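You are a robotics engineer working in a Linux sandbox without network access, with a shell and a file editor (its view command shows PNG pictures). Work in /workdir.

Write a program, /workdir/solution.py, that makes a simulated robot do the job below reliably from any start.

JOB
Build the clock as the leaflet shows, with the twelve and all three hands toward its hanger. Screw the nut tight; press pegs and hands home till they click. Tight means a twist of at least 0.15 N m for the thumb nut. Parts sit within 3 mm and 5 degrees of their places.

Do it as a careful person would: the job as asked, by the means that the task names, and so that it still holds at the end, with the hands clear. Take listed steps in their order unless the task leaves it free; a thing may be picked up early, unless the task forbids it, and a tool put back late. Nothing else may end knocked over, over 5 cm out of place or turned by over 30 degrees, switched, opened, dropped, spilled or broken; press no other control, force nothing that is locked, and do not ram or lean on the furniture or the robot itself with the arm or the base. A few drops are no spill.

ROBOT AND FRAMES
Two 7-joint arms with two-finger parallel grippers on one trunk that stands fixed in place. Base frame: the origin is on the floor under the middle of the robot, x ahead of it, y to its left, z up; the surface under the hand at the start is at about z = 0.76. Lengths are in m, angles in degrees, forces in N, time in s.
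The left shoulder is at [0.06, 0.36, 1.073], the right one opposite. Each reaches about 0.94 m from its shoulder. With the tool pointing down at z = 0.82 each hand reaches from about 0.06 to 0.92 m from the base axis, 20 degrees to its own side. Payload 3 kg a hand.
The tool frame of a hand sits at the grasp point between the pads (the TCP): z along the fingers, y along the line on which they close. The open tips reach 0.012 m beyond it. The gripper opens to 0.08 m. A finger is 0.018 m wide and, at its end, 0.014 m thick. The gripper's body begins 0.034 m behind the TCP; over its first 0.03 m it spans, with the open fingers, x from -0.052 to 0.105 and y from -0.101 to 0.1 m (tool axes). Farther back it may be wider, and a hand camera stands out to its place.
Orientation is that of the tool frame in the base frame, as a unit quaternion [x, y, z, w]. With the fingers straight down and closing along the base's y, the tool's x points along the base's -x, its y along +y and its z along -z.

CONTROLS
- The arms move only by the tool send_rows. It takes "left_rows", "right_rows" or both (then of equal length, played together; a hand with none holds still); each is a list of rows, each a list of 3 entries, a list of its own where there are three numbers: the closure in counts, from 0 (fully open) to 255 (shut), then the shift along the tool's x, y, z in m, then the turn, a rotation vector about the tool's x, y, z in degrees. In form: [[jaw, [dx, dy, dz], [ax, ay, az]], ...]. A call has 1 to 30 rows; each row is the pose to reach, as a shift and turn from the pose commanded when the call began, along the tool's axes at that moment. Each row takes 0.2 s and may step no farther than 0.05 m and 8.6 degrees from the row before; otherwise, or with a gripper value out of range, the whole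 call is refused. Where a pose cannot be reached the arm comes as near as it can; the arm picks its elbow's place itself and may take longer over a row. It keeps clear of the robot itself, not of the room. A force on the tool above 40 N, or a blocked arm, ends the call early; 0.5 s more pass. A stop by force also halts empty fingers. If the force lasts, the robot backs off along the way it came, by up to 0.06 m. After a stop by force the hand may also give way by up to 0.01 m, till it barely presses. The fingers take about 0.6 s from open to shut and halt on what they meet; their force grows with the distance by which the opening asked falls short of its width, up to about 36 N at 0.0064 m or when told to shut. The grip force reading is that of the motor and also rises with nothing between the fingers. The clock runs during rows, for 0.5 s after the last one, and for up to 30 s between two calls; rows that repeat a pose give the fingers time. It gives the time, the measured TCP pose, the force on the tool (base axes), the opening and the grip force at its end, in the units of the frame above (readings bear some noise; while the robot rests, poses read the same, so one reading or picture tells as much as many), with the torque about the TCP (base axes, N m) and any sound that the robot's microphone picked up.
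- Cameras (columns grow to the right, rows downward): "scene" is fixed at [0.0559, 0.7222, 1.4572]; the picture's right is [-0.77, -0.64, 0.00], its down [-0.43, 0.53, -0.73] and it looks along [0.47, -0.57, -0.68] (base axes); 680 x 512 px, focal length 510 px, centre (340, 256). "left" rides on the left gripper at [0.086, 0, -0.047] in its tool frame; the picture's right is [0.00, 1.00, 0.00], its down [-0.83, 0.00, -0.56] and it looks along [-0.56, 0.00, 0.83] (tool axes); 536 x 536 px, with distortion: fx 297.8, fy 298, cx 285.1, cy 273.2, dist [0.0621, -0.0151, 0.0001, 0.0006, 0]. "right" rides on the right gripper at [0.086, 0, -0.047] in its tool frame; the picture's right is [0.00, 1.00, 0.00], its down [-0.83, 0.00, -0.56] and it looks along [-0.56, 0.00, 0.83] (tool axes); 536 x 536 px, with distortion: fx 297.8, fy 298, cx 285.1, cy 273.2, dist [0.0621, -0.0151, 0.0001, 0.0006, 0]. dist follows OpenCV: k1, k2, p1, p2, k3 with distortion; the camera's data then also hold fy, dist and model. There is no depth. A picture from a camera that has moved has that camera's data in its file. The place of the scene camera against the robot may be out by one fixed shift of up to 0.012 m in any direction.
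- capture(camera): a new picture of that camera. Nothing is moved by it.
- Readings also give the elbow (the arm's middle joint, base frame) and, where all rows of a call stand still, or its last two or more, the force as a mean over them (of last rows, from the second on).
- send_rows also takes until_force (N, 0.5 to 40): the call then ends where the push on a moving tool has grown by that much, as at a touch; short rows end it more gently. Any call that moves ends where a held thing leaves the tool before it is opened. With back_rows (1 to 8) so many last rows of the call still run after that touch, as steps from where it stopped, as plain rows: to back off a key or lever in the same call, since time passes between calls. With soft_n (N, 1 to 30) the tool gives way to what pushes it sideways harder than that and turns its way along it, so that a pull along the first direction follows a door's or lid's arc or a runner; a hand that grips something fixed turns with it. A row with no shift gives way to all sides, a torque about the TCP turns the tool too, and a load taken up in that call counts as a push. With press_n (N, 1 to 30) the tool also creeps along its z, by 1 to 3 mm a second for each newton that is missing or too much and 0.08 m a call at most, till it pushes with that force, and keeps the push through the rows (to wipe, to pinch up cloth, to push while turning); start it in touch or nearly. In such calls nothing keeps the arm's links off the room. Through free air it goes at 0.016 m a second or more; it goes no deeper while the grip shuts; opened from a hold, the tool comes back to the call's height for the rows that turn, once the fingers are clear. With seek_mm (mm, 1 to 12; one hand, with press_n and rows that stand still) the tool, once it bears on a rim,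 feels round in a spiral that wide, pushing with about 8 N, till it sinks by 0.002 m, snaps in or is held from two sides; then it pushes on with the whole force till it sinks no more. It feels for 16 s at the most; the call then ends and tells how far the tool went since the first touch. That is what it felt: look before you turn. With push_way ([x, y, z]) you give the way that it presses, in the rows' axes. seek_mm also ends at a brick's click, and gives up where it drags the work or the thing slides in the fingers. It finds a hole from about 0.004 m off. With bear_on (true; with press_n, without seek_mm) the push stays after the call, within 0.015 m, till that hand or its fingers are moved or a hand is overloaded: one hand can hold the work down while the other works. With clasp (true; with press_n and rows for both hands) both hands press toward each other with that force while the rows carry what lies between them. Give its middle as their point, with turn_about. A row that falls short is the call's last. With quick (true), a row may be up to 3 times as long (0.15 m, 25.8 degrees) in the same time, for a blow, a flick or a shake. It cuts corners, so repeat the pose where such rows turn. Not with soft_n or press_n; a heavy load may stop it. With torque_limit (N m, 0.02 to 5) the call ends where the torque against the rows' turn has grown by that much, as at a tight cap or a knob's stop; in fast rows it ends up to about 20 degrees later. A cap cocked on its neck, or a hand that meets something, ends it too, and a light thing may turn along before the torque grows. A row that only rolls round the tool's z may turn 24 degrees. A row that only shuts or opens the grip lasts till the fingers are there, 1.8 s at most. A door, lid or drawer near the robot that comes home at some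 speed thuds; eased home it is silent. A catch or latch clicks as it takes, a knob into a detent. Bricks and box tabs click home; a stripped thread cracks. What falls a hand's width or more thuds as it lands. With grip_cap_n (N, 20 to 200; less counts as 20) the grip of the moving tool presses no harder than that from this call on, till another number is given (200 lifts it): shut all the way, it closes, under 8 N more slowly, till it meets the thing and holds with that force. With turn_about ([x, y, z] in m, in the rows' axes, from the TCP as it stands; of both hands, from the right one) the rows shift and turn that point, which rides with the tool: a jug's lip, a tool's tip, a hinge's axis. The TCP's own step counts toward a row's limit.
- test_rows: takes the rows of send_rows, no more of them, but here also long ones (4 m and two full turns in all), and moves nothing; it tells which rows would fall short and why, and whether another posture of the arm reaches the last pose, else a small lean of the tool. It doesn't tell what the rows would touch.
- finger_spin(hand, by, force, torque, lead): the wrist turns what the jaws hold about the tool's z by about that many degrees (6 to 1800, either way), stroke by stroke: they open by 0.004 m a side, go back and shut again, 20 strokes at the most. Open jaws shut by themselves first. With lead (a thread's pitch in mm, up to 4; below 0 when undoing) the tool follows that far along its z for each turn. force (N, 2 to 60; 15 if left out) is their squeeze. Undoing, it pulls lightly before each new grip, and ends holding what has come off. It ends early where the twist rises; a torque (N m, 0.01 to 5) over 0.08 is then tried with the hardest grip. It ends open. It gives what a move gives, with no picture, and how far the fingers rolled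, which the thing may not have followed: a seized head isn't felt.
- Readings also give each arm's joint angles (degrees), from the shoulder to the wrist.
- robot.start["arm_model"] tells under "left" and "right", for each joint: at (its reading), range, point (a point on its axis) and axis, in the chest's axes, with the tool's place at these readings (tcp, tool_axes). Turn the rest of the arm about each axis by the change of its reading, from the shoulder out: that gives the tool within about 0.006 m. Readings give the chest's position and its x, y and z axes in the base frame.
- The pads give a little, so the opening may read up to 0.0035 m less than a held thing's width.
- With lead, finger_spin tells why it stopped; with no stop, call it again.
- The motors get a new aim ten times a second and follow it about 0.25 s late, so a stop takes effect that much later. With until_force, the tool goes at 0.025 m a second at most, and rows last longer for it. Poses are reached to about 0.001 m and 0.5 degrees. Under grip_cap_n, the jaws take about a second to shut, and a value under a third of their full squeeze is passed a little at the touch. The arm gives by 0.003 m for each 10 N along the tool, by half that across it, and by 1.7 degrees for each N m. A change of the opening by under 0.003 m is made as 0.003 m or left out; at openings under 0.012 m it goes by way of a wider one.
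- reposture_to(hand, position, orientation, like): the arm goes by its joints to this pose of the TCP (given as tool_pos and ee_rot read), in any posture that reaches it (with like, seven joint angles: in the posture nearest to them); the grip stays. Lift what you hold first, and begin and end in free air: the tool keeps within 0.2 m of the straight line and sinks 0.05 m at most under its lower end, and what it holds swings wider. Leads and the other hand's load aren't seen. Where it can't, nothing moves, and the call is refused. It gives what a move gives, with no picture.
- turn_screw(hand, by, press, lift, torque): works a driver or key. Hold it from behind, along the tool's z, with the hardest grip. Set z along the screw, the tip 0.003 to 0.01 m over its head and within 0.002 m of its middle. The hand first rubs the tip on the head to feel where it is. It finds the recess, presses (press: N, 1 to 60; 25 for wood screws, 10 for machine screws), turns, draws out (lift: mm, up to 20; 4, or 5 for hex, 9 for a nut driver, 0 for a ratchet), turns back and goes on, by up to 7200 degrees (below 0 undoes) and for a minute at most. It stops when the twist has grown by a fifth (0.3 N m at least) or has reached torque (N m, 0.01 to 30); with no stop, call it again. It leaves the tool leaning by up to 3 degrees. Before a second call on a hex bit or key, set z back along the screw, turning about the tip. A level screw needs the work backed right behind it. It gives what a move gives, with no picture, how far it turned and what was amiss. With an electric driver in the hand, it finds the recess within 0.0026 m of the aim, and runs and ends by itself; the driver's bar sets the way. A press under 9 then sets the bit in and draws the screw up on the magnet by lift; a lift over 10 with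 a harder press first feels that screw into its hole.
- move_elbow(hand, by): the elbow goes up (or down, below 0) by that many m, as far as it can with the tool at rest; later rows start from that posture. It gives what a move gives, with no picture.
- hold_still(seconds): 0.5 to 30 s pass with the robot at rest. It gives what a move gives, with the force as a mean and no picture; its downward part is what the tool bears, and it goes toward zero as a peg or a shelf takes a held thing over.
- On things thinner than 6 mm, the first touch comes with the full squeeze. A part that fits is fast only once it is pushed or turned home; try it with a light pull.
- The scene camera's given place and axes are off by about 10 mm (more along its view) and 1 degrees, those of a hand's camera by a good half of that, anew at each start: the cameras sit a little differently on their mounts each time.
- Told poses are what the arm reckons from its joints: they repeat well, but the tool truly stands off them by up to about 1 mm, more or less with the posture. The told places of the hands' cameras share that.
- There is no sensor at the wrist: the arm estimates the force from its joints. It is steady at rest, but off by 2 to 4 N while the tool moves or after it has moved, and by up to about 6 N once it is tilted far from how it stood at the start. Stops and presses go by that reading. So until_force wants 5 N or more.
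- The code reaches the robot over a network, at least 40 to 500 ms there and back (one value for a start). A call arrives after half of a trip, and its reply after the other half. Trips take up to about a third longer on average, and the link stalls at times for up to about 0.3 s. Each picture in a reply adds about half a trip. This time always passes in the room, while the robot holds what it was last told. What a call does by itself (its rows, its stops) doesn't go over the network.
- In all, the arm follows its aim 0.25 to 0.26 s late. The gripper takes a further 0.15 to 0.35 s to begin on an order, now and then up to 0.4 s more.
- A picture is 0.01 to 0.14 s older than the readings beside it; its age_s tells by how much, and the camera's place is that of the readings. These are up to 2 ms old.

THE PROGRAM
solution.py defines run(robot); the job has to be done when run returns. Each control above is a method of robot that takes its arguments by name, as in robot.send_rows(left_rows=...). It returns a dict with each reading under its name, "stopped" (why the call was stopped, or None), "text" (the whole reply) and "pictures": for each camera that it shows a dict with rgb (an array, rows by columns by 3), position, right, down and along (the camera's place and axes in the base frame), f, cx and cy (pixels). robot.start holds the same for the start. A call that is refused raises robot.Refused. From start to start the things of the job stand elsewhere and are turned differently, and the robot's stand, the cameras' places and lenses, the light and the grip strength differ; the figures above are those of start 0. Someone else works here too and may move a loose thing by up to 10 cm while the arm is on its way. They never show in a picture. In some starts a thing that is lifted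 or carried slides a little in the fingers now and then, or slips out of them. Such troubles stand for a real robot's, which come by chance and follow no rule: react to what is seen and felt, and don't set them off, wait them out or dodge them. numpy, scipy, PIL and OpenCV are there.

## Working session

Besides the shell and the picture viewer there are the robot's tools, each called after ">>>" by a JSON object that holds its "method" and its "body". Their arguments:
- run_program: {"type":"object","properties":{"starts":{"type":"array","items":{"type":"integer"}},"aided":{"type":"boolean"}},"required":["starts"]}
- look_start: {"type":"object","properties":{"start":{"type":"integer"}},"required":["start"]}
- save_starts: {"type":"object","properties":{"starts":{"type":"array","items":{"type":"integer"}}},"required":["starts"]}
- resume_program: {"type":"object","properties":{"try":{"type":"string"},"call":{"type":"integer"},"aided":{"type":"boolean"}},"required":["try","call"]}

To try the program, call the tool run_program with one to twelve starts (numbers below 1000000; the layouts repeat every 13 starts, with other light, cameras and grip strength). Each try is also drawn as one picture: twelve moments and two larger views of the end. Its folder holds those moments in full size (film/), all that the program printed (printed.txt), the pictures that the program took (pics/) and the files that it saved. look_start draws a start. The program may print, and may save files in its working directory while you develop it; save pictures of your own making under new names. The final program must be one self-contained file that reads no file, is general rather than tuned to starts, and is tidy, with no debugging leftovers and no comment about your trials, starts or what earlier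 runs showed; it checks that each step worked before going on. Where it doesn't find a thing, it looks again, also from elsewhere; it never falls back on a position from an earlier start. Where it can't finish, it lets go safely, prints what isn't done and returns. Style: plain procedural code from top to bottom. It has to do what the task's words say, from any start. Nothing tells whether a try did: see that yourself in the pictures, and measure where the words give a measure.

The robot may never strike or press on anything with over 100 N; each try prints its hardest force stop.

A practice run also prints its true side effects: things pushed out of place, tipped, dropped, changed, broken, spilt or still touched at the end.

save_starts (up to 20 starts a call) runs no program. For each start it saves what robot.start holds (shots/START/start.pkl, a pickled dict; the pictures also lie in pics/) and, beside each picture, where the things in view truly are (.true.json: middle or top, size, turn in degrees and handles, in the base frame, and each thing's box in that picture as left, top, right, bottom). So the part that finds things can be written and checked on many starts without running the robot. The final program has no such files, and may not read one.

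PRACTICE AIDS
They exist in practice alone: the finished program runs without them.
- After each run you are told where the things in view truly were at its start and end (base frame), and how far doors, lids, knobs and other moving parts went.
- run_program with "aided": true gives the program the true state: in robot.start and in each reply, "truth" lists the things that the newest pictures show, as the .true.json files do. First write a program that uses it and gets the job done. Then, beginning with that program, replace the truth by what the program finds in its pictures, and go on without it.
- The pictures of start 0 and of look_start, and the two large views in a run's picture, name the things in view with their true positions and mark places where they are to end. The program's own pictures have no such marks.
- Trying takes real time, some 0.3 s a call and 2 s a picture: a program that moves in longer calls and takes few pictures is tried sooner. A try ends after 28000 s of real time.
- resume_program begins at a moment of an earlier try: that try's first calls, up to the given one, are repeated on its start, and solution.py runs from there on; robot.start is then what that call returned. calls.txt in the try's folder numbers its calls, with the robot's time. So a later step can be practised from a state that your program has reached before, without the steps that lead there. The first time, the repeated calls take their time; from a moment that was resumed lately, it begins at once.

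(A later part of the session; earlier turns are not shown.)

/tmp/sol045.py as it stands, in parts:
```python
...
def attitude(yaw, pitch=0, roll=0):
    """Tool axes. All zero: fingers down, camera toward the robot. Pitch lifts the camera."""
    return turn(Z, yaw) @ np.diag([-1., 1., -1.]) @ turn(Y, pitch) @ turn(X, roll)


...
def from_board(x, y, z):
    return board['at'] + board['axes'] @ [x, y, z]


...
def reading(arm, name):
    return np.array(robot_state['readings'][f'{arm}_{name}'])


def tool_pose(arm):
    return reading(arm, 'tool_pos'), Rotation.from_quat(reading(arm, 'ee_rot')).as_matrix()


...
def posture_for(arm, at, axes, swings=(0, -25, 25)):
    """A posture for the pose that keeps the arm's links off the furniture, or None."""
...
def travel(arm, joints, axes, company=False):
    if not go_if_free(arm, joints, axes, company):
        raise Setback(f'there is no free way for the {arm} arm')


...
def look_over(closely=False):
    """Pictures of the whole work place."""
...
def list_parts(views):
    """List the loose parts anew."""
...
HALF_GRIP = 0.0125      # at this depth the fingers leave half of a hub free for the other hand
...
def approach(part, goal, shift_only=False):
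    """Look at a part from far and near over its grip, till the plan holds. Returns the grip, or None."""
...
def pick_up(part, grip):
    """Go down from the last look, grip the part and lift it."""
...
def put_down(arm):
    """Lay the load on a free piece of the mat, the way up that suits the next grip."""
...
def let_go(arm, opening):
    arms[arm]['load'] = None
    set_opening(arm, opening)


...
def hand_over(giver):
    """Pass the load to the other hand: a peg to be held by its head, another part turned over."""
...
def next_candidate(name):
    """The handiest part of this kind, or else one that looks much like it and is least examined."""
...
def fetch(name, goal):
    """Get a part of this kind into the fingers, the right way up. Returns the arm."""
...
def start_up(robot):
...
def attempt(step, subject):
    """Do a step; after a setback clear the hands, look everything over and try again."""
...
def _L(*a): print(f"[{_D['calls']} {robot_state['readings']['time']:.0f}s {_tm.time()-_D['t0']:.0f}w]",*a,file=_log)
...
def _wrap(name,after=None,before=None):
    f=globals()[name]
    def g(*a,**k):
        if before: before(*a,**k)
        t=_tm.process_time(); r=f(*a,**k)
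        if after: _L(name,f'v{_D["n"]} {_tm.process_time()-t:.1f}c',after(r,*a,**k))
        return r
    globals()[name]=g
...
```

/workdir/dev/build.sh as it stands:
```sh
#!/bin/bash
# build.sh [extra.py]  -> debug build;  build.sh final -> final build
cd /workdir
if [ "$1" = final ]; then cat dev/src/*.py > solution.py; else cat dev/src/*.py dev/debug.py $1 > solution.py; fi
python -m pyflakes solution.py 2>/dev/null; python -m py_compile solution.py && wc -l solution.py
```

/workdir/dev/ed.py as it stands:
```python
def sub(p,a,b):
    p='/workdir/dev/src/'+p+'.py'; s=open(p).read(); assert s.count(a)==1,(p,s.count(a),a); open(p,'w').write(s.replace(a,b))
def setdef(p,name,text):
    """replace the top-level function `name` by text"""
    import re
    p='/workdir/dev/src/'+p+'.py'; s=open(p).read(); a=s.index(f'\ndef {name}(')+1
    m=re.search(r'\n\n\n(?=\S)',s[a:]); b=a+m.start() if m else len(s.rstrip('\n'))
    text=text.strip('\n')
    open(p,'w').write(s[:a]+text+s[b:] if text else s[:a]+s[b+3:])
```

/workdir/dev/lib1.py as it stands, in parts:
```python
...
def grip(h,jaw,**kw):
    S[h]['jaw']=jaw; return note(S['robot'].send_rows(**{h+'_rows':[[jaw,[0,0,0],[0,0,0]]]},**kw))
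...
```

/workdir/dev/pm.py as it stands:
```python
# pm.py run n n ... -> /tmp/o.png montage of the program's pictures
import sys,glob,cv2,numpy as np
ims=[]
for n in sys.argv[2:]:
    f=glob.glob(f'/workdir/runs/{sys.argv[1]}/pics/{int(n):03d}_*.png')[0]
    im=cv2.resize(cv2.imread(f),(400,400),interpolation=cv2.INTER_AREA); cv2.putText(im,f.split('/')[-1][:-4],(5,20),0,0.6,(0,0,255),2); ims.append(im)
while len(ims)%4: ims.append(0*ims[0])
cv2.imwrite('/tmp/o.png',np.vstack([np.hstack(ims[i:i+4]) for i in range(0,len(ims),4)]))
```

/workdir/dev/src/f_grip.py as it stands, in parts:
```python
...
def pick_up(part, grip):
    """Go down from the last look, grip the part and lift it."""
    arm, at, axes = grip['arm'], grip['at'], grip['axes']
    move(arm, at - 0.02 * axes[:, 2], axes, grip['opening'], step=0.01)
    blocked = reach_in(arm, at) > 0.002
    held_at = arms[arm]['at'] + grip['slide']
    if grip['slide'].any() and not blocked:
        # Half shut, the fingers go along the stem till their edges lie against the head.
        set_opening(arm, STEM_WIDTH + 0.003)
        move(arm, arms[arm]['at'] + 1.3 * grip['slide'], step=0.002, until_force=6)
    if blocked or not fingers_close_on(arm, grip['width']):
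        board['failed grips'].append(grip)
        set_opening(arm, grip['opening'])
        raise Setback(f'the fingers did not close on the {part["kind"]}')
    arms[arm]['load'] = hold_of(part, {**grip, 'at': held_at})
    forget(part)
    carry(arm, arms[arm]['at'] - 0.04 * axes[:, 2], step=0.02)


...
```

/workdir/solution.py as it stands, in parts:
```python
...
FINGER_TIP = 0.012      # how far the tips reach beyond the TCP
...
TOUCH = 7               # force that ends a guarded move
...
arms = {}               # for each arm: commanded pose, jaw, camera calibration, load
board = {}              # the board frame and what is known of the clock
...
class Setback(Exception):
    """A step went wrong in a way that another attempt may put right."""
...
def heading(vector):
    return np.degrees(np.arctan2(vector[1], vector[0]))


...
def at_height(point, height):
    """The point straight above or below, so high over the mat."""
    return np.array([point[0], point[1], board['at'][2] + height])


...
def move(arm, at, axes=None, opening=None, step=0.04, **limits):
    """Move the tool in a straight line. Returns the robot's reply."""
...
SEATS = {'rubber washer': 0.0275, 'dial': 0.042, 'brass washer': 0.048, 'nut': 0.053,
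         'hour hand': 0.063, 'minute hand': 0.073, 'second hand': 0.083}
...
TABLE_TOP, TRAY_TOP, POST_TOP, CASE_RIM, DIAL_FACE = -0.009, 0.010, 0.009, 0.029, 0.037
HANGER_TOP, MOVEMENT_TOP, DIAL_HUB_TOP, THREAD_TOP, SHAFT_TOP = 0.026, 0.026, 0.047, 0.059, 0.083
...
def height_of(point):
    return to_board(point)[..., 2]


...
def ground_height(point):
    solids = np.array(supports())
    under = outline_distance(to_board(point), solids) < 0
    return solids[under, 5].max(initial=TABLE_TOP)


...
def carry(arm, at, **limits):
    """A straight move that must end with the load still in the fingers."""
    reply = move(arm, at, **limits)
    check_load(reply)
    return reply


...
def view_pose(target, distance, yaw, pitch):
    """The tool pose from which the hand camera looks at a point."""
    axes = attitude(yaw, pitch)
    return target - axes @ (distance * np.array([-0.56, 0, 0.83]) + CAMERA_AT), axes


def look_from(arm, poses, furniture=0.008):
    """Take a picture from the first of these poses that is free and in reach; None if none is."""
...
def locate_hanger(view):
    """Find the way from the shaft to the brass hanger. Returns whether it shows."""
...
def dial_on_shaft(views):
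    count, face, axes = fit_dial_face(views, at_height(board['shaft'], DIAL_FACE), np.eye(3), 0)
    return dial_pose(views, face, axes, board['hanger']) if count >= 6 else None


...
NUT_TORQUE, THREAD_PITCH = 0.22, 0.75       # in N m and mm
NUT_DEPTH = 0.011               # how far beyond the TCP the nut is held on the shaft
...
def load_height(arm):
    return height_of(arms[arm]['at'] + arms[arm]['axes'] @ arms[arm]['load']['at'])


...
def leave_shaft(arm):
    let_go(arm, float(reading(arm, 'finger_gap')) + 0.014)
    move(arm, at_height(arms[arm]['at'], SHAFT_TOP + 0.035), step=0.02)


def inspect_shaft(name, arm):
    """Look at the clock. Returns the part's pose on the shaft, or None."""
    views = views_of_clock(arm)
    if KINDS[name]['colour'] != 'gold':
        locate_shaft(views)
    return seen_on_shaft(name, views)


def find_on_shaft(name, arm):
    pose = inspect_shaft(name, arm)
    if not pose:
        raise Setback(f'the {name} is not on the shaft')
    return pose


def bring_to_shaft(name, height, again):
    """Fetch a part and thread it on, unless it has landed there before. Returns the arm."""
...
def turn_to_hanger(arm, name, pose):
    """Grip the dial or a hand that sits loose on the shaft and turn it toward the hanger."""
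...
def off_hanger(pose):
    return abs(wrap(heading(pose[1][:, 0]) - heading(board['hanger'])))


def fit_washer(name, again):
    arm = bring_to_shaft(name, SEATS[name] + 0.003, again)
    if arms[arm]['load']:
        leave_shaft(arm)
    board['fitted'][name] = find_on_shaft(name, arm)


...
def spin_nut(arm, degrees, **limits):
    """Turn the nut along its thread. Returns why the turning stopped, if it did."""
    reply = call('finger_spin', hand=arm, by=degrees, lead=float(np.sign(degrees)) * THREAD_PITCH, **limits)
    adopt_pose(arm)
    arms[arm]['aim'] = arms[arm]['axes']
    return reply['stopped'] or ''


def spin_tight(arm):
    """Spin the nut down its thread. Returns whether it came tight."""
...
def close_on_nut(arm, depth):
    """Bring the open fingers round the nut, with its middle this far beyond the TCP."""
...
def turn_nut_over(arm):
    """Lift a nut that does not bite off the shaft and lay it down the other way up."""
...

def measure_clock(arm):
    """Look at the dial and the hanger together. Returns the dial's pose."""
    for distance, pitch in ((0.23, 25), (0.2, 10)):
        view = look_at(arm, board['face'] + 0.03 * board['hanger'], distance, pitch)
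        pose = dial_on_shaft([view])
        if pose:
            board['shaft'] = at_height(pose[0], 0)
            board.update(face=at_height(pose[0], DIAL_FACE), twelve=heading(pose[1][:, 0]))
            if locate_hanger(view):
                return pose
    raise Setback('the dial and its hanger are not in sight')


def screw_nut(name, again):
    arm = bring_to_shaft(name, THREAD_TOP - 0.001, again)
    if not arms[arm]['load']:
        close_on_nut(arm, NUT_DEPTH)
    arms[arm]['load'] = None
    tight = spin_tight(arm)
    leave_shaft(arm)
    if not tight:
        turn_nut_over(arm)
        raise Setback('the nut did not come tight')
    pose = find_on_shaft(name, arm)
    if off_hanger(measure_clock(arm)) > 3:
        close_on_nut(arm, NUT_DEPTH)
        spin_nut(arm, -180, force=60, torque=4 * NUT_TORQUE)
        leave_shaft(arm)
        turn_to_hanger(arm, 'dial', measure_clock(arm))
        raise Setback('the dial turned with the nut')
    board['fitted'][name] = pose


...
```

View /tmp/o.png

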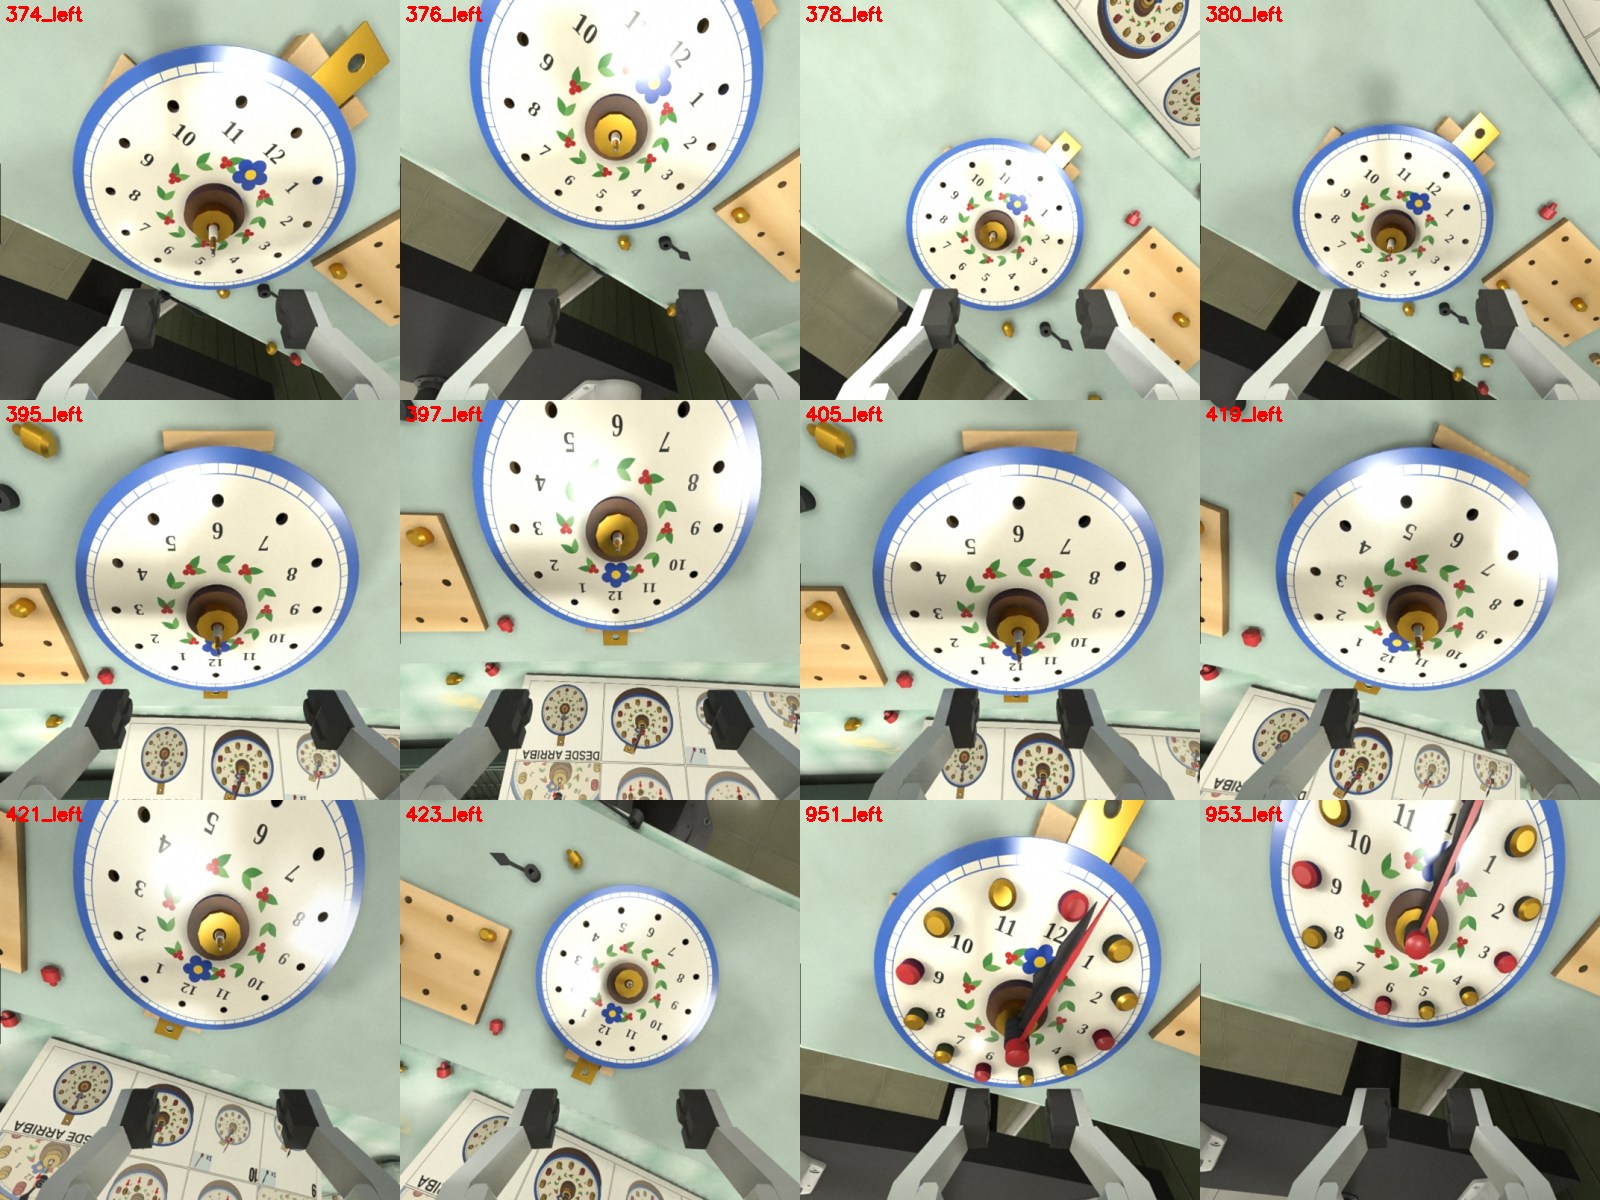

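```bash
cd /workdir; cat runs/046_start215/printed.txt; ls runs/046_start215/pics | grep png | sed -n 40,90p | tr '\n' ' '; sed -n '/^def look_at/,/^def [a-z_]*(/p;/^def look_from/,/^def [a-z_]*(/p;/^def view_pose/,/^def [a-z_]*(/p;/^def could_be_loose/,/^def [a-z_]*(/p;/^def list_parts/,/^def [a-z_]*(/p;/^def shaft_shape/,/^def [a-z_]*(/p' dev/src/*.py
```

```text
Setback: the fingers did not close on the nut.
Setback: the nut did not come tight.
Setback: the shaft is not where it was.
Setback: the shaft is not where it was.
Setback: the shaft is not where it was.
Setback: the shaft is not where it was.
Setback: the shaft is not where it was.
Setback: the nut slipped out of the fingers.
Not done: nut, peg 12, peg 3, peg 6, peg 9, peg 1, peg 2, peg 4, peg 5, peg 7, peg 8, peg 10, peg 11, hour hand, minute hand, second hand.
136_right.png 139_right.png 141_right.png 144_right.png 155_right.png 157_right.png 159_right.png 164_left.png 166_left.png 169_right.png 171_right.png 173_right.png 176_right.png 193_left.png 196_left.png 204_left.png 206_left.png 229_left.png 231_left.png 234_left.png 243_left.png 245_right.png 263_right.png 265_right.png 268_right.png 273_left.png 275_left.png 277_left.png 279_left.png 281_right.png 284_right.png 293_right.png 295_right.png 305_right.png 307_right.png 309_right.png 312_left.png 314_left.png 317_right.png 319_right.png 322_left.png 325_left.png 332_left.png 334_left.png 342_right.png 345_right.png 347_right.png 352_left.png 354_left.png 356_left.png 358_left.png def view_pose(target, distance, yaw, pitch):
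    """The tool pose from which the hand camera looks at a point."""
    axes = attitude(yaw, pitch)
    return target - axes @ (distance * np.array([-0.56, 0, 0.83]) + CAMERA_AT), axes


def look_from(arm, poses, furniture=0.008):
def look_from(arm, poses, furniture=0.008):
    """Take a picture from the first of these poses that is free and in reach; None if none is."""
    points = carried_points(arm)
    for at, axes in poses:
        placed = points @ axes.T + at
        if 'at' in board and (clearances(placed, obstacles()).min() < 0.008 or room_to_furniture(placed) < furniture):
            continue
        joints = posture_for(arm, at, axes)
        if joints is not None and go_if_free(arm, joints, axes):
            return look(arm)
    return None


def nearest_arm(point):
def look_at(arm, target, distance, pitch):
    """Take a picture of a point, turning the hand no more than it must."""
    present = heading(-arms[arm]['aim'][:, 0])
    view = look_from(arm, [view_pose(target, distance + more, present + extra, pitch)
                           for more in (0, 0.04) for extra in (0, 45, -45, 90, -90, 180)])
    if not view:
        raise Setback(f'the {arm} hand has no room to look')
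    return view


def balance_white(views, points):
def shaft_shape():
    """The shaft and what there is of gold round it at this stage, from the mat's level up."""
    fitted = board['fitted']
    foot = 47 if 'dial' in fitted else 29 if 'rubber washer' in fitted else 26
    rings = [piece + SEATS[name] * Z for name in ('brass washer', 'nut') if name in fitted
             for piece in KINDS[name]['shape']]
    return rings + [lathe((4, foot), (4, 59)), WHITE_STEP, lathe((1.5, 69), (1.5, 77))]


def screen_off(patch, shape, at, axes):
def could_be_loose(spot):
    """Whether a part might lie here, and not a piece of the clock, the leaflet or the floor."""
    x, y, _ = to_board(spot)
    on_table = x > TABLE_EDGE - 0.003 and y > TABLE_END
    on_leaflet = x > 0.2 and y > 0.1
    on_shaft = norm(level(spot - board['shaft'])) < 0.022
    seated = any(norm(level(spot - hole_at(hour))) < 0.011 for hour in board['pegs'])
    return on_table and not (on_leaflet or on_shaft or seated)


def resting_poses(name, spot):
def list_parts(views):
    """List the loose parts anew."""
    inspected = [part for part in parts if part.get('looks')]
    parts.clear()
    dial = 'dial' not in board['fitted'] and find_dial(views)
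    if dial and not (norm(level(dial['at'] - board['shaft'])) < 0.005 and dial['axes'][2, 2] > 0.997):
        parts.append(dial)
    for part in find_parts(views, ('gold', 'red', 'black'), from_board(0.03, 0.17, 0), (0.28, 0.64)):
        # What was seen from close by is trusted more, as long as the part has kept its place.
        parts.append(next((old for old in inspected if norm(old['at'] - part['at']) < 0.005), part))


# ---------------------------------------------------------------- choosing a grip

HALF_GRIP = 0.0125      # at this depth the fingers leave half of a hub free for the other hand
STEM_MIDDLE = 0.0085    # from the middle of a peg's head
HEAD_ROOM = 0.0035      # the fingers come down beside a stem this far from its head
AWKWARD = 17            # rather than by a grip of this cost, a part is moved by a shove
# For each yaw of the tool, half the length and half the breadth of the shut finger tips.
SHUT_TIPS = ((0, 0.009, 0.014), (90, 0.014, 0.009), (180, 0.009, 0.014), (270, 0.014, 0.009))


def grips_from_above(part):
```

```bash
cd /workdir; sed -n '/^def resting_poses/,/^def find_parts/p' dev/src/e_find.py | head -120; grep -n "^def " dev/src/e_find.py
```

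```text
def resting_poses(name, spot):
    """The ways in which such a part can lie at a place, as (shape, position, axes)."""
    kind, ground = KINDS[name], ground_height(spot)
    shape = kind['shape']
    flat, side = (at_height(spot, ground + kind[size] / 2) for size in ('height', 'width'))
    if 'washer' in name:
        on_post = min(norm(to_board(spot)[:2] - centre) for centre in POSTS) < 0.008
        return [(shape, flat + on_post * POST_TOP * Z, np.eye(3))]
    if name == 'nut':
        return [(shape, flat, np.eye(3))] + [(shape, side, turn(Z, yaw) @ turn(Y, 90)) for yaw in range(0, 180, 30)]
    if 'peg' in name:
        poses = [(shape, side, turn(Z, yaw) @ turn(Y, 90)) for yaw in range(0, 360, 20)]
        poses += [(shape, side, turn(Z, yaw) @ turn(Y, 134)) for yaw in range(0, 360, 30)]     # on the bevel
        holes = [from_board(*hole) for hole in TRAY_HOLES] + [hole_at(hour) for hour in range(12) if 'face' in board]
        if norm(level(spot - holes), axis=1).min() < 0.009:
            return poses + [([PEG_HEAD], flat, np.eye(3))]
        return poses + [(shape, flat, turn(X, 180)), (shape, at_height(spot, ground + PEG_TIP), np.eye(3))]
    dip = np.degrees(kind['width'] / 2 / reach_of(shape))
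    rolls = ((flat, np.eye(3)), (flat, turn(Y, 1.1 * dip) @ turn(X, 180)),
             (side, turn(Y, dip) @ turn(X, 90)), (side, turn(Y, dip) @ turn(X, -90)))
    return [(shape, at, turn(Z, yaw) @ roll) for yaw in range(0, 360, 5) for at, roll in rolls]


def grounds_near(spot):
    return {ground_height(spot + shift) for shift in grid_points([-0.014, 0, 0.014], [-0.014, 0, 0.014], [0])}


def peg_kind(hour):
    return 'red peg' if hour % 3 == 0 else 'gold peg'


def still_loose(name):
    if 'peg' in name:
        return any(peg_kind(hour) == name for hour in range(1, 13) if hour not in board['pegs'])
    return name not in board['fitted']


def loose_patches(views, centre, colour, half, step):
    """Patches round a loose part, without the pegs of its colour that are home in the dial."""
    patches = [make_patch(view, centre, colour, half, step) for view in views]
    for hour in board['pegs']:
        if peg_kind(hour) == f'{colour} peg' and norm(hole_at(hour) - centre) < half + 0.03:
            for patch in patches:
                screen_off(patch, [PEG_HEAD], hole_at(hour) + 0.006 * Z, np.eye(3))
    return patches


def best_guess(views, colour, spot, uneven):
    """The kind and the resting pose that explain the views best, with that pose roughly fitted."""
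    guesses = []
    for name, kind in KINDS.items():
        if kind['colour'] != colour or not still_loose(name):
            continue
        half = 0.094 if name in POINTERS else 0.028
        patches = loose_patches(views, spot, colour, half, 0.001)
        blank = sum(np.sum((patch['mask'] * patch['weight']) ** 2) for patch in patches)
        poses, tried = resting_poses(name, spot), []
        if name not in POINTERS:
            poses = [(shape, fit_pose(patches, shape, at, axes, [0.01, 0.01, 0, 0, 0, 0], rounds=2)[0], axes)
                     for shape, at, axes in poses]
        for pose in sorted(poses, key=lambda pose: np.sum(mismatch(patches, *pose) ** 2)):
            if len(tried) < 6 and all(norm(rotation_vector(pose[2] @ other.T)) > 25 for other in tried):
                tried.append(pose[2])
                slack = [0.01, 0.01, 0.004 if uneven else 0.001, 1, 1, 30]
                at, axes, left = fit_pose(patches, *pose, slack, rounds=5)
                # A loose peg nearly always lies on its side.
                unusual = pose[0] is PEG and abs(pose[2][2, 2]) > 0.1
                guesses.append((blank - left * (1.25 if unusual else 1), name, pose, at, axes))
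    return max(guesses, key=lambda guess: guess[0])[1:] if guesses else None


def best_views(views, spot):
    """The three nearest views that show a place; of those from one side, only the newest."""
    chosen = []
    for view in reversed(views):
        eye = camera_pose(view)[0]
        in_sight = sample(view, plane_points(spot, np.eye(3), 0.006, 0.003))[1].mean() > 0.7
        if in_sight and all(norm(eye - other) > 0.03 for other, _ in chosen):
            chosen.append((eye, view))
    return [view for _, view in sorted(chosen, key=lambda choice: norm(choice[0] - spot))[:3]]


def identify(views, colour, spot):
    """The part of this colour that best explains what the views show at a place; or None."""
    views = best_views(views, spot)
    grounds = grounds_near(spot)
    uneven = len(grounds) > 1
    guess = views and best_guess(views, colour, spot, uneven)
    if not guess:
        return None
    name, (shape, rest_at, rest_axes), at, axes = guess
    eye = camera_pose(views[0])[0]
    step = 0.0005 if norm(eye - spot) < 0.2 else 0.0008
    patches = loose_patches(views, at, colour, reach_of(shape) + 0.008, step)
    axes = axes @ align(rest_axes[2], axes[2])
    at, axes, left = fit_pose(patches, shape, at, axes, [0.01, 0.01, 0.003 if uneven else 0.001, 0, 0, 30])
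    leaning = fit_pose(patches, shape, at, axes, [0.01, 0.01, 0.003, 12, 12, 30])
    leans = left - leaning[2] > (0.15 if uneven else 0.4) * left and norm(rotation_vector(leaning[1] @ axes.T)) > 6
    if leans:
        at, axes, _ = leaning
    quality = overlap(patches, shape, at, axes)
    # What a part rests on tells its height better than the pictures do.
    height = min((ground + height_of(rest_at) - ground_height(spot) for ground in grounds),
                 key=lambda height: abs(height - height_of(at)))
    if not leans and (len(views) == 1 or abs(height - height_of(at)) < 0.004):
        at = at_height(rays_to_height(eye, at, np.clip(height_of(at), height - 0.0015, height + 0.0015)), height)
    return {'kind': name, 'at': at, 'axes': axes, 'quality': quality} if quality > 0.5 else None


def covered_by_part(spot, found):
    solids = [solid for part in found for solid in part_solids(part)]
    return bool(solids) and outline_distance(to_board(spot), solids).min() < 0.004


def find_parts(views, colours, centre, half):
5:def view_pose(target, distance, yaw, pitch):
11:def look_from(arm, poses, furniture=0.008):
24:def nearest_arm(point):
28:def look_at(arm, target, distance, pitch):
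38:def balance_white(views, points):
46:def spot_board(view):
72:def find_board():
82:def fit_holes(views, pattern, at, axes, slack, tolerances, calibration=()):
113:def calibrate(arm):
147:def shaft_shape():
156:def screen_off(patch, shape, at, axes):
163:def locate_shaft(views, search=0.0):
189:def locate_hanger(view):
204:def flower_turn(views, face, axes):
219:def fit_dial_face(views, face, axes, lean):
228:def dial_pose(views, face, axes, expected):
240:def dial_on_shaft(views):
245:def spot_rim(views):
255:def fit_rim(views, middle):
275:def find_dial(views, before=None):
294:def come_to_ground(eye, point):
303:def sightings_in(view, colour, centre, half):
318:def could_be_loose(spot):
328:def resting_poses(name, spot):
351:def grounds_near(spot):
355:def peg_kind(hour):
359:def still_loose(name):
365:def loose_patches(views, centre, colour, half, step):
375:def best_guess(views, colour, spot, uneven):
399:def best_views(views, spot):
410:def identify(views, colour, spot):
437:def covered_by_part(spot, found):
442:def find_parts(views, colours, centre, half):
459:def look_over(closely=False):
475:def list_parts(views):
```

```bash
cd /workdir; python dev/pm.py 046_start215 164 166 169 171 173 176 193 196 204 229 234 243 245 265 268 277
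```

```text
(no output)
```

View /tmp/o.png

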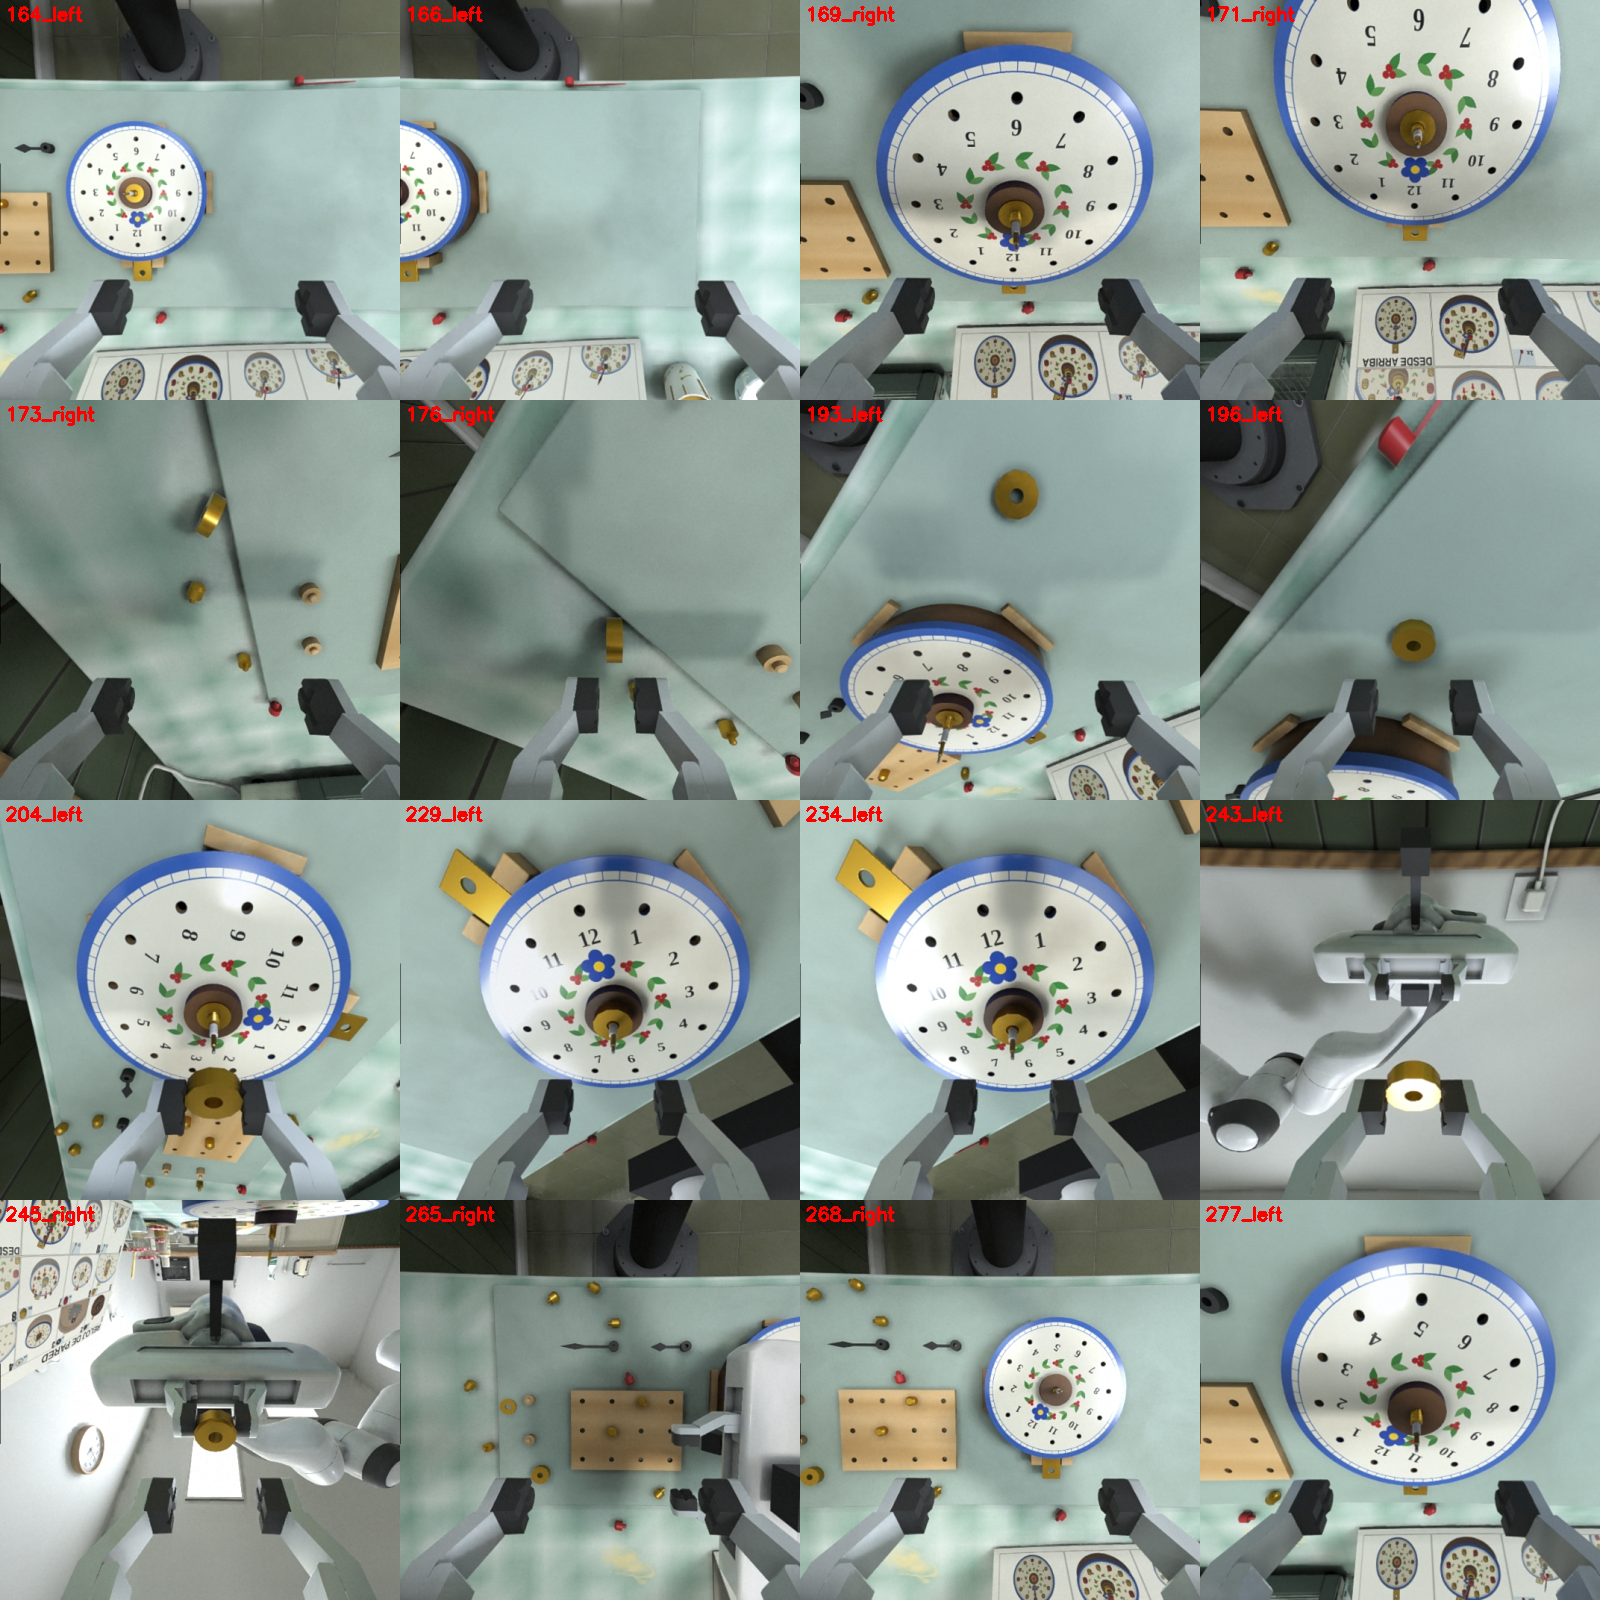

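```bash
cd /workdir; cp -r dev/src dev/src_046; cp solution.py dev/solution_046.py; cat dev/ed.py; cd dev; python - <<'E'
from ed import *
sub('e_find','''def look_at(arm, target, distance, pitch):
    """Take a picture of a point, turning the hand no more than it must."""
    present = heading(-arms[arm]['aim'][:, 0])
    view = look_from(arm, [view_pose(target, distance + more, present + extra, pitch)''',
'''def look_at(arm, target, distance, pitch, swing=0):
    """Take a picture of a point, turning the hand by about `swing` and no more than it must."""
    yaw = heading(-arms[arm]['aim'][:, 0]) + swing
    view = look_from(arm, [view_pose(target, distance + more, yaw + extra, pitch)''')
setdef('g_steps','measure_clock','''def measure_clock(arm):
    """Look at the dial and the hanger together, from other sides if there is glare. Returns the dial's pose."""
    for distance, pitch, swing in ((0.23, 25, 0), (0.2, 10, 0), (0.23, 25, 70), (0.23, 25, 70)):
        view = look_at(arm, board['face'] + 0.03 * board['hanger'], distance, pitch, swing)
        pose = dial_on_shaft([view])
        if pose:
            board['shaft'] = at_height(pose[0], 0)
            board.update(face=at_height(pose[0], DIAL_FACE), twelve=heading(pose[1][:, 0]))
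            if locate_hanger(view):
                return pose
    raise Setback('the dial and its hanger are not in sight')
''')
setdef('g_steps','screw_nut','''def rests_on_thread(arm):
    """Feel whether the thread stops the held nut. Upside down, it slides on to the washer."""
    carry(arm, arms[arm]['at'] + (SEATS['nut'] - 0.001 - load_height(arm)) * Z, step=0.002, until_force=6)
    return load_height(arm) > SEATS['nut'] + 0.0022


def tighten_nut(again):
    """Thread the nut on, unless it is there, and spin it tight. One that does not bite is turned over."""
    arm, may_bite = board['last arm'], True
    if again and inspect_shaft('nut', arm):
        close_on_nut(arm, NUT_DEPTH)
    else:
        if again:
            # The washer may have come off along with the nut.
            board['fitted'].pop('brass washer', None)
            fit_washer('brass washer', again)
        arm = bring_to_shaft('nut', THREAD_TOP - 0.001, False)
        may_bite = not again or rests_on_thread(arm)
    arms[arm]['load'] = None
    tight = may_bite and spin_tight(arm)
    leave_shaft(arm)
    if not tight:
        turn_nut_over(arm)
        raise Setback('the nut does not bite')
    board['fitted']['nut'] = find_on_shaft('nut', arm)


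def screw_nut(name, again):
    if name not in board['fitted']:
        tighten_nut(again)
    arm = board['last arm']
    if off_hanger(measure_clock(arm)) > 3:
        close_on_nut(arm, NUT_DEPTH)
        del board['fitted'][name]
        spin_nut(arm, -180, force=60, torque=4 * NUT_TORQUE)
        leave_shaft(arm)
        turn_to_hanger(arm, 'dial', measure_clock(arm))
        raise Setback('the dial turned with the nut')
''')
sub('f_grip','''    held_at = arms[arm]['at'] + grip['slide']
''','''    held_at = arms[arm]['at'] + grip['slide']
    lies_low = height_of(part['at']) < ground_height(part['at']) + 0.003
    if lies_low and not blocked:
        # The finger tips get hold of a washer's thin rim only if they touch the ground.
        move(arm, at + 0.004 * axes[:, 2], step=0.002, until_force=TOUCH)
        held_at = at_height(at, ground_height(part['at']) + FINGER_TIP)
''')
E
sed -n '/^def pick_up/,/^def see_load/p' src/f_grip.py
```

```text
def sub(p,a,b):
    p='/workdir/dev/src/'+p+'.py'; s=open(p).read(); assert s.count(a)==1,(p,s.count(a),a); open(p,'w').write(s.replace(a,b))
def setdef(p,name,text):
    """replace the top-level function `name` by text"""
    import re
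    p='/workdir/dev/src/'+p+'.py'; s=open(p).read(); a=s.index(f'\ndef {name}(')+1
    m=re.search(r'\n\n\n(?=\S)',s[a:]); b=a+m.start() if m else len(s.rstrip('\n'))
    text=text.strip('\n')
    open(p,'w').write(s[:a]+text+s[b:] if text else s[:a]+s[b+3:])
def pick_up(part, grip):
    """Go down from the last look, grip the part and lift it."""
    arm, at, axes = grip['arm'], grip['at'], grip['axes']
    move(arm, at - 0.02 * axes[:, 2], axes, grip['opening'], step=0.01)
    blocked = reach_in(arm, at) > 0.002
    held_at = arms[arm]['at'] + grip['slide']
    lies_low = height_of(part['at']) < ground_height(part['at']) + 0.003
    if lies_low and not blocked:
        # The finger tips get hold of a washer's thin rim only if they touch the ground.
        move(arm, at + 0.004 * axes[:, 2], step=0.002, until_force=TOUCH)
        held_at = at_height(at, ground_height(part['at']) + FINGER_TIP)
    if grip['slide'].any() and not blocked:
        # Half shut, the fingers go along the stem till their edges lie against the head.
        set_opening(arm, STEM_WIDTH + 0.003)
        move(arm, arms[arm]['at'] + 1.3 * grip['slide'], step=0.002, until_force=6)
    if blocked or not fingers_close_on(arm, grip['width']):
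        board['failed grips'].append(grip)
        set_opening(arm, grip['opening'])
        raise Setback(f'the fingers did not close on the {part["kind"]}')
    arms[arm]['load'] = hold_of(part, {**grip, 'at': held_at})
    forget(part)
    carry(arm, arms[arm]['at'] - 0.04 * axes[:, 2], step=0.02)


def see_load(view):
```

```bash
cd /workdir/dev; python - <<'E'
from ed import *
sub('f_grip','''    lies_low = height_of(part['at']) < ground_height(part['at']) + 0.003
    if lies_low and not blocked:
        # The finger tips get hold of a washer's thin rim only if they touch the ground.
        move(arm, at + 0.004 * axes[:, 2], step=0.002, until_force=TOUCH)
        held_at = at_height(at, ground_height(part['at']) + FINGER_TIP)
''','''    if 'washer' in part['kind'] and height_of(part['at']) < ground_height(part['at']) + 0.003 and not blocked:
        # The finger tips get hold of the thin rim only if they touch the ground.
        move(arm, at + 0.004 * axes[:, 2], step=0.002, until_force=TOUCH)
''')
E
cat > x12.py <<'E'

ATTEMPTS=5
_wrap('spin_nut',lambda r,a,*b,**k:f"{r}")
_wrap('rests_on_thread',lambda r,a:f"{r} h{load_height(a)*1000:.1f} tcp{height_of(arms[a]['at'])*1000:.1f}",lambda a:_L(f"  before h{load_height(a)*1000:.1f}"))
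_wrap('fingers_close_on',lambda r,a,w:f"{r} gap{reading(a,'finger_gap')} tips{(height_of(tool_pose(a)[0])-FINGER_TIP)*1000:.1f} F{reading(a,'force')}")
_gfa=grips_from_above
def _flip(part):
    for count in range(24): yield 0,'turn over',attitude(15*count),part['at'],0.027,(HALF_GRIP,)
def flip_nut(name,again):
    global grips_from_above
    grips_from_above=_flip
    try:
        part=next_candidate('nut'); grip=approach(part,board['shaft']); pick_up(part,grip)
    finally: grips_from_above=_gfa
    put_down(hand_over(grip['arm']))
def drop(name,where):
    def step(_,again):
        if again: return
        arm=fetch(name,board['shaft']); _L('DROP',name,where)
        if where=='mat': return put_down(arm)
        spot={'tray':from_board(0.022,0.044,0.05),'table':from_board(-0.05,-0.27,0.04),'dial':at_height(board['shaft']+np.array([-0.05,-0.02,0]),0.075)}[where]
        axes=attitude(0); travel(arm,posture_for(arm,spot+0.05*Z,axes),axes); move(arm,spot-0.012*Z,step=0.01,until_force=7); let_go(arm,0.04); move(arm,spot+0.06*Z)
        list_parts(look_over())
    attempt(step,name)
def run(robot):
    try:
        start_up(robot)
        attempt(take_stock,None); attempt(secure_edge_pegs,None)
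        k=int(board['at'][0]*1e4+board['at'][1]*7e4)
        drop('rubber washer',('mat','table','tray','mat')[k%4])
        if not attempt(fit_washer,'rubber washer'): return
        attempt(fit_dial,'dial')
        drop('brass washer',('mat','dial','tray','table','mat')[k%5])
        attempt(flip_nut,'nut')
        board['fitted']['brass washer']=(at_height(board['shaft'],0.048),np.eye(3))
        list_parts(look_over())
        attempt(lambda n,a: screw_nut(n,True),'nut')
        attempt(draw_back,None)
    except Exception: _L(_tb.format_exc())
E
./build.sh dev/x12.py
```

```text
2579 solution.py
```

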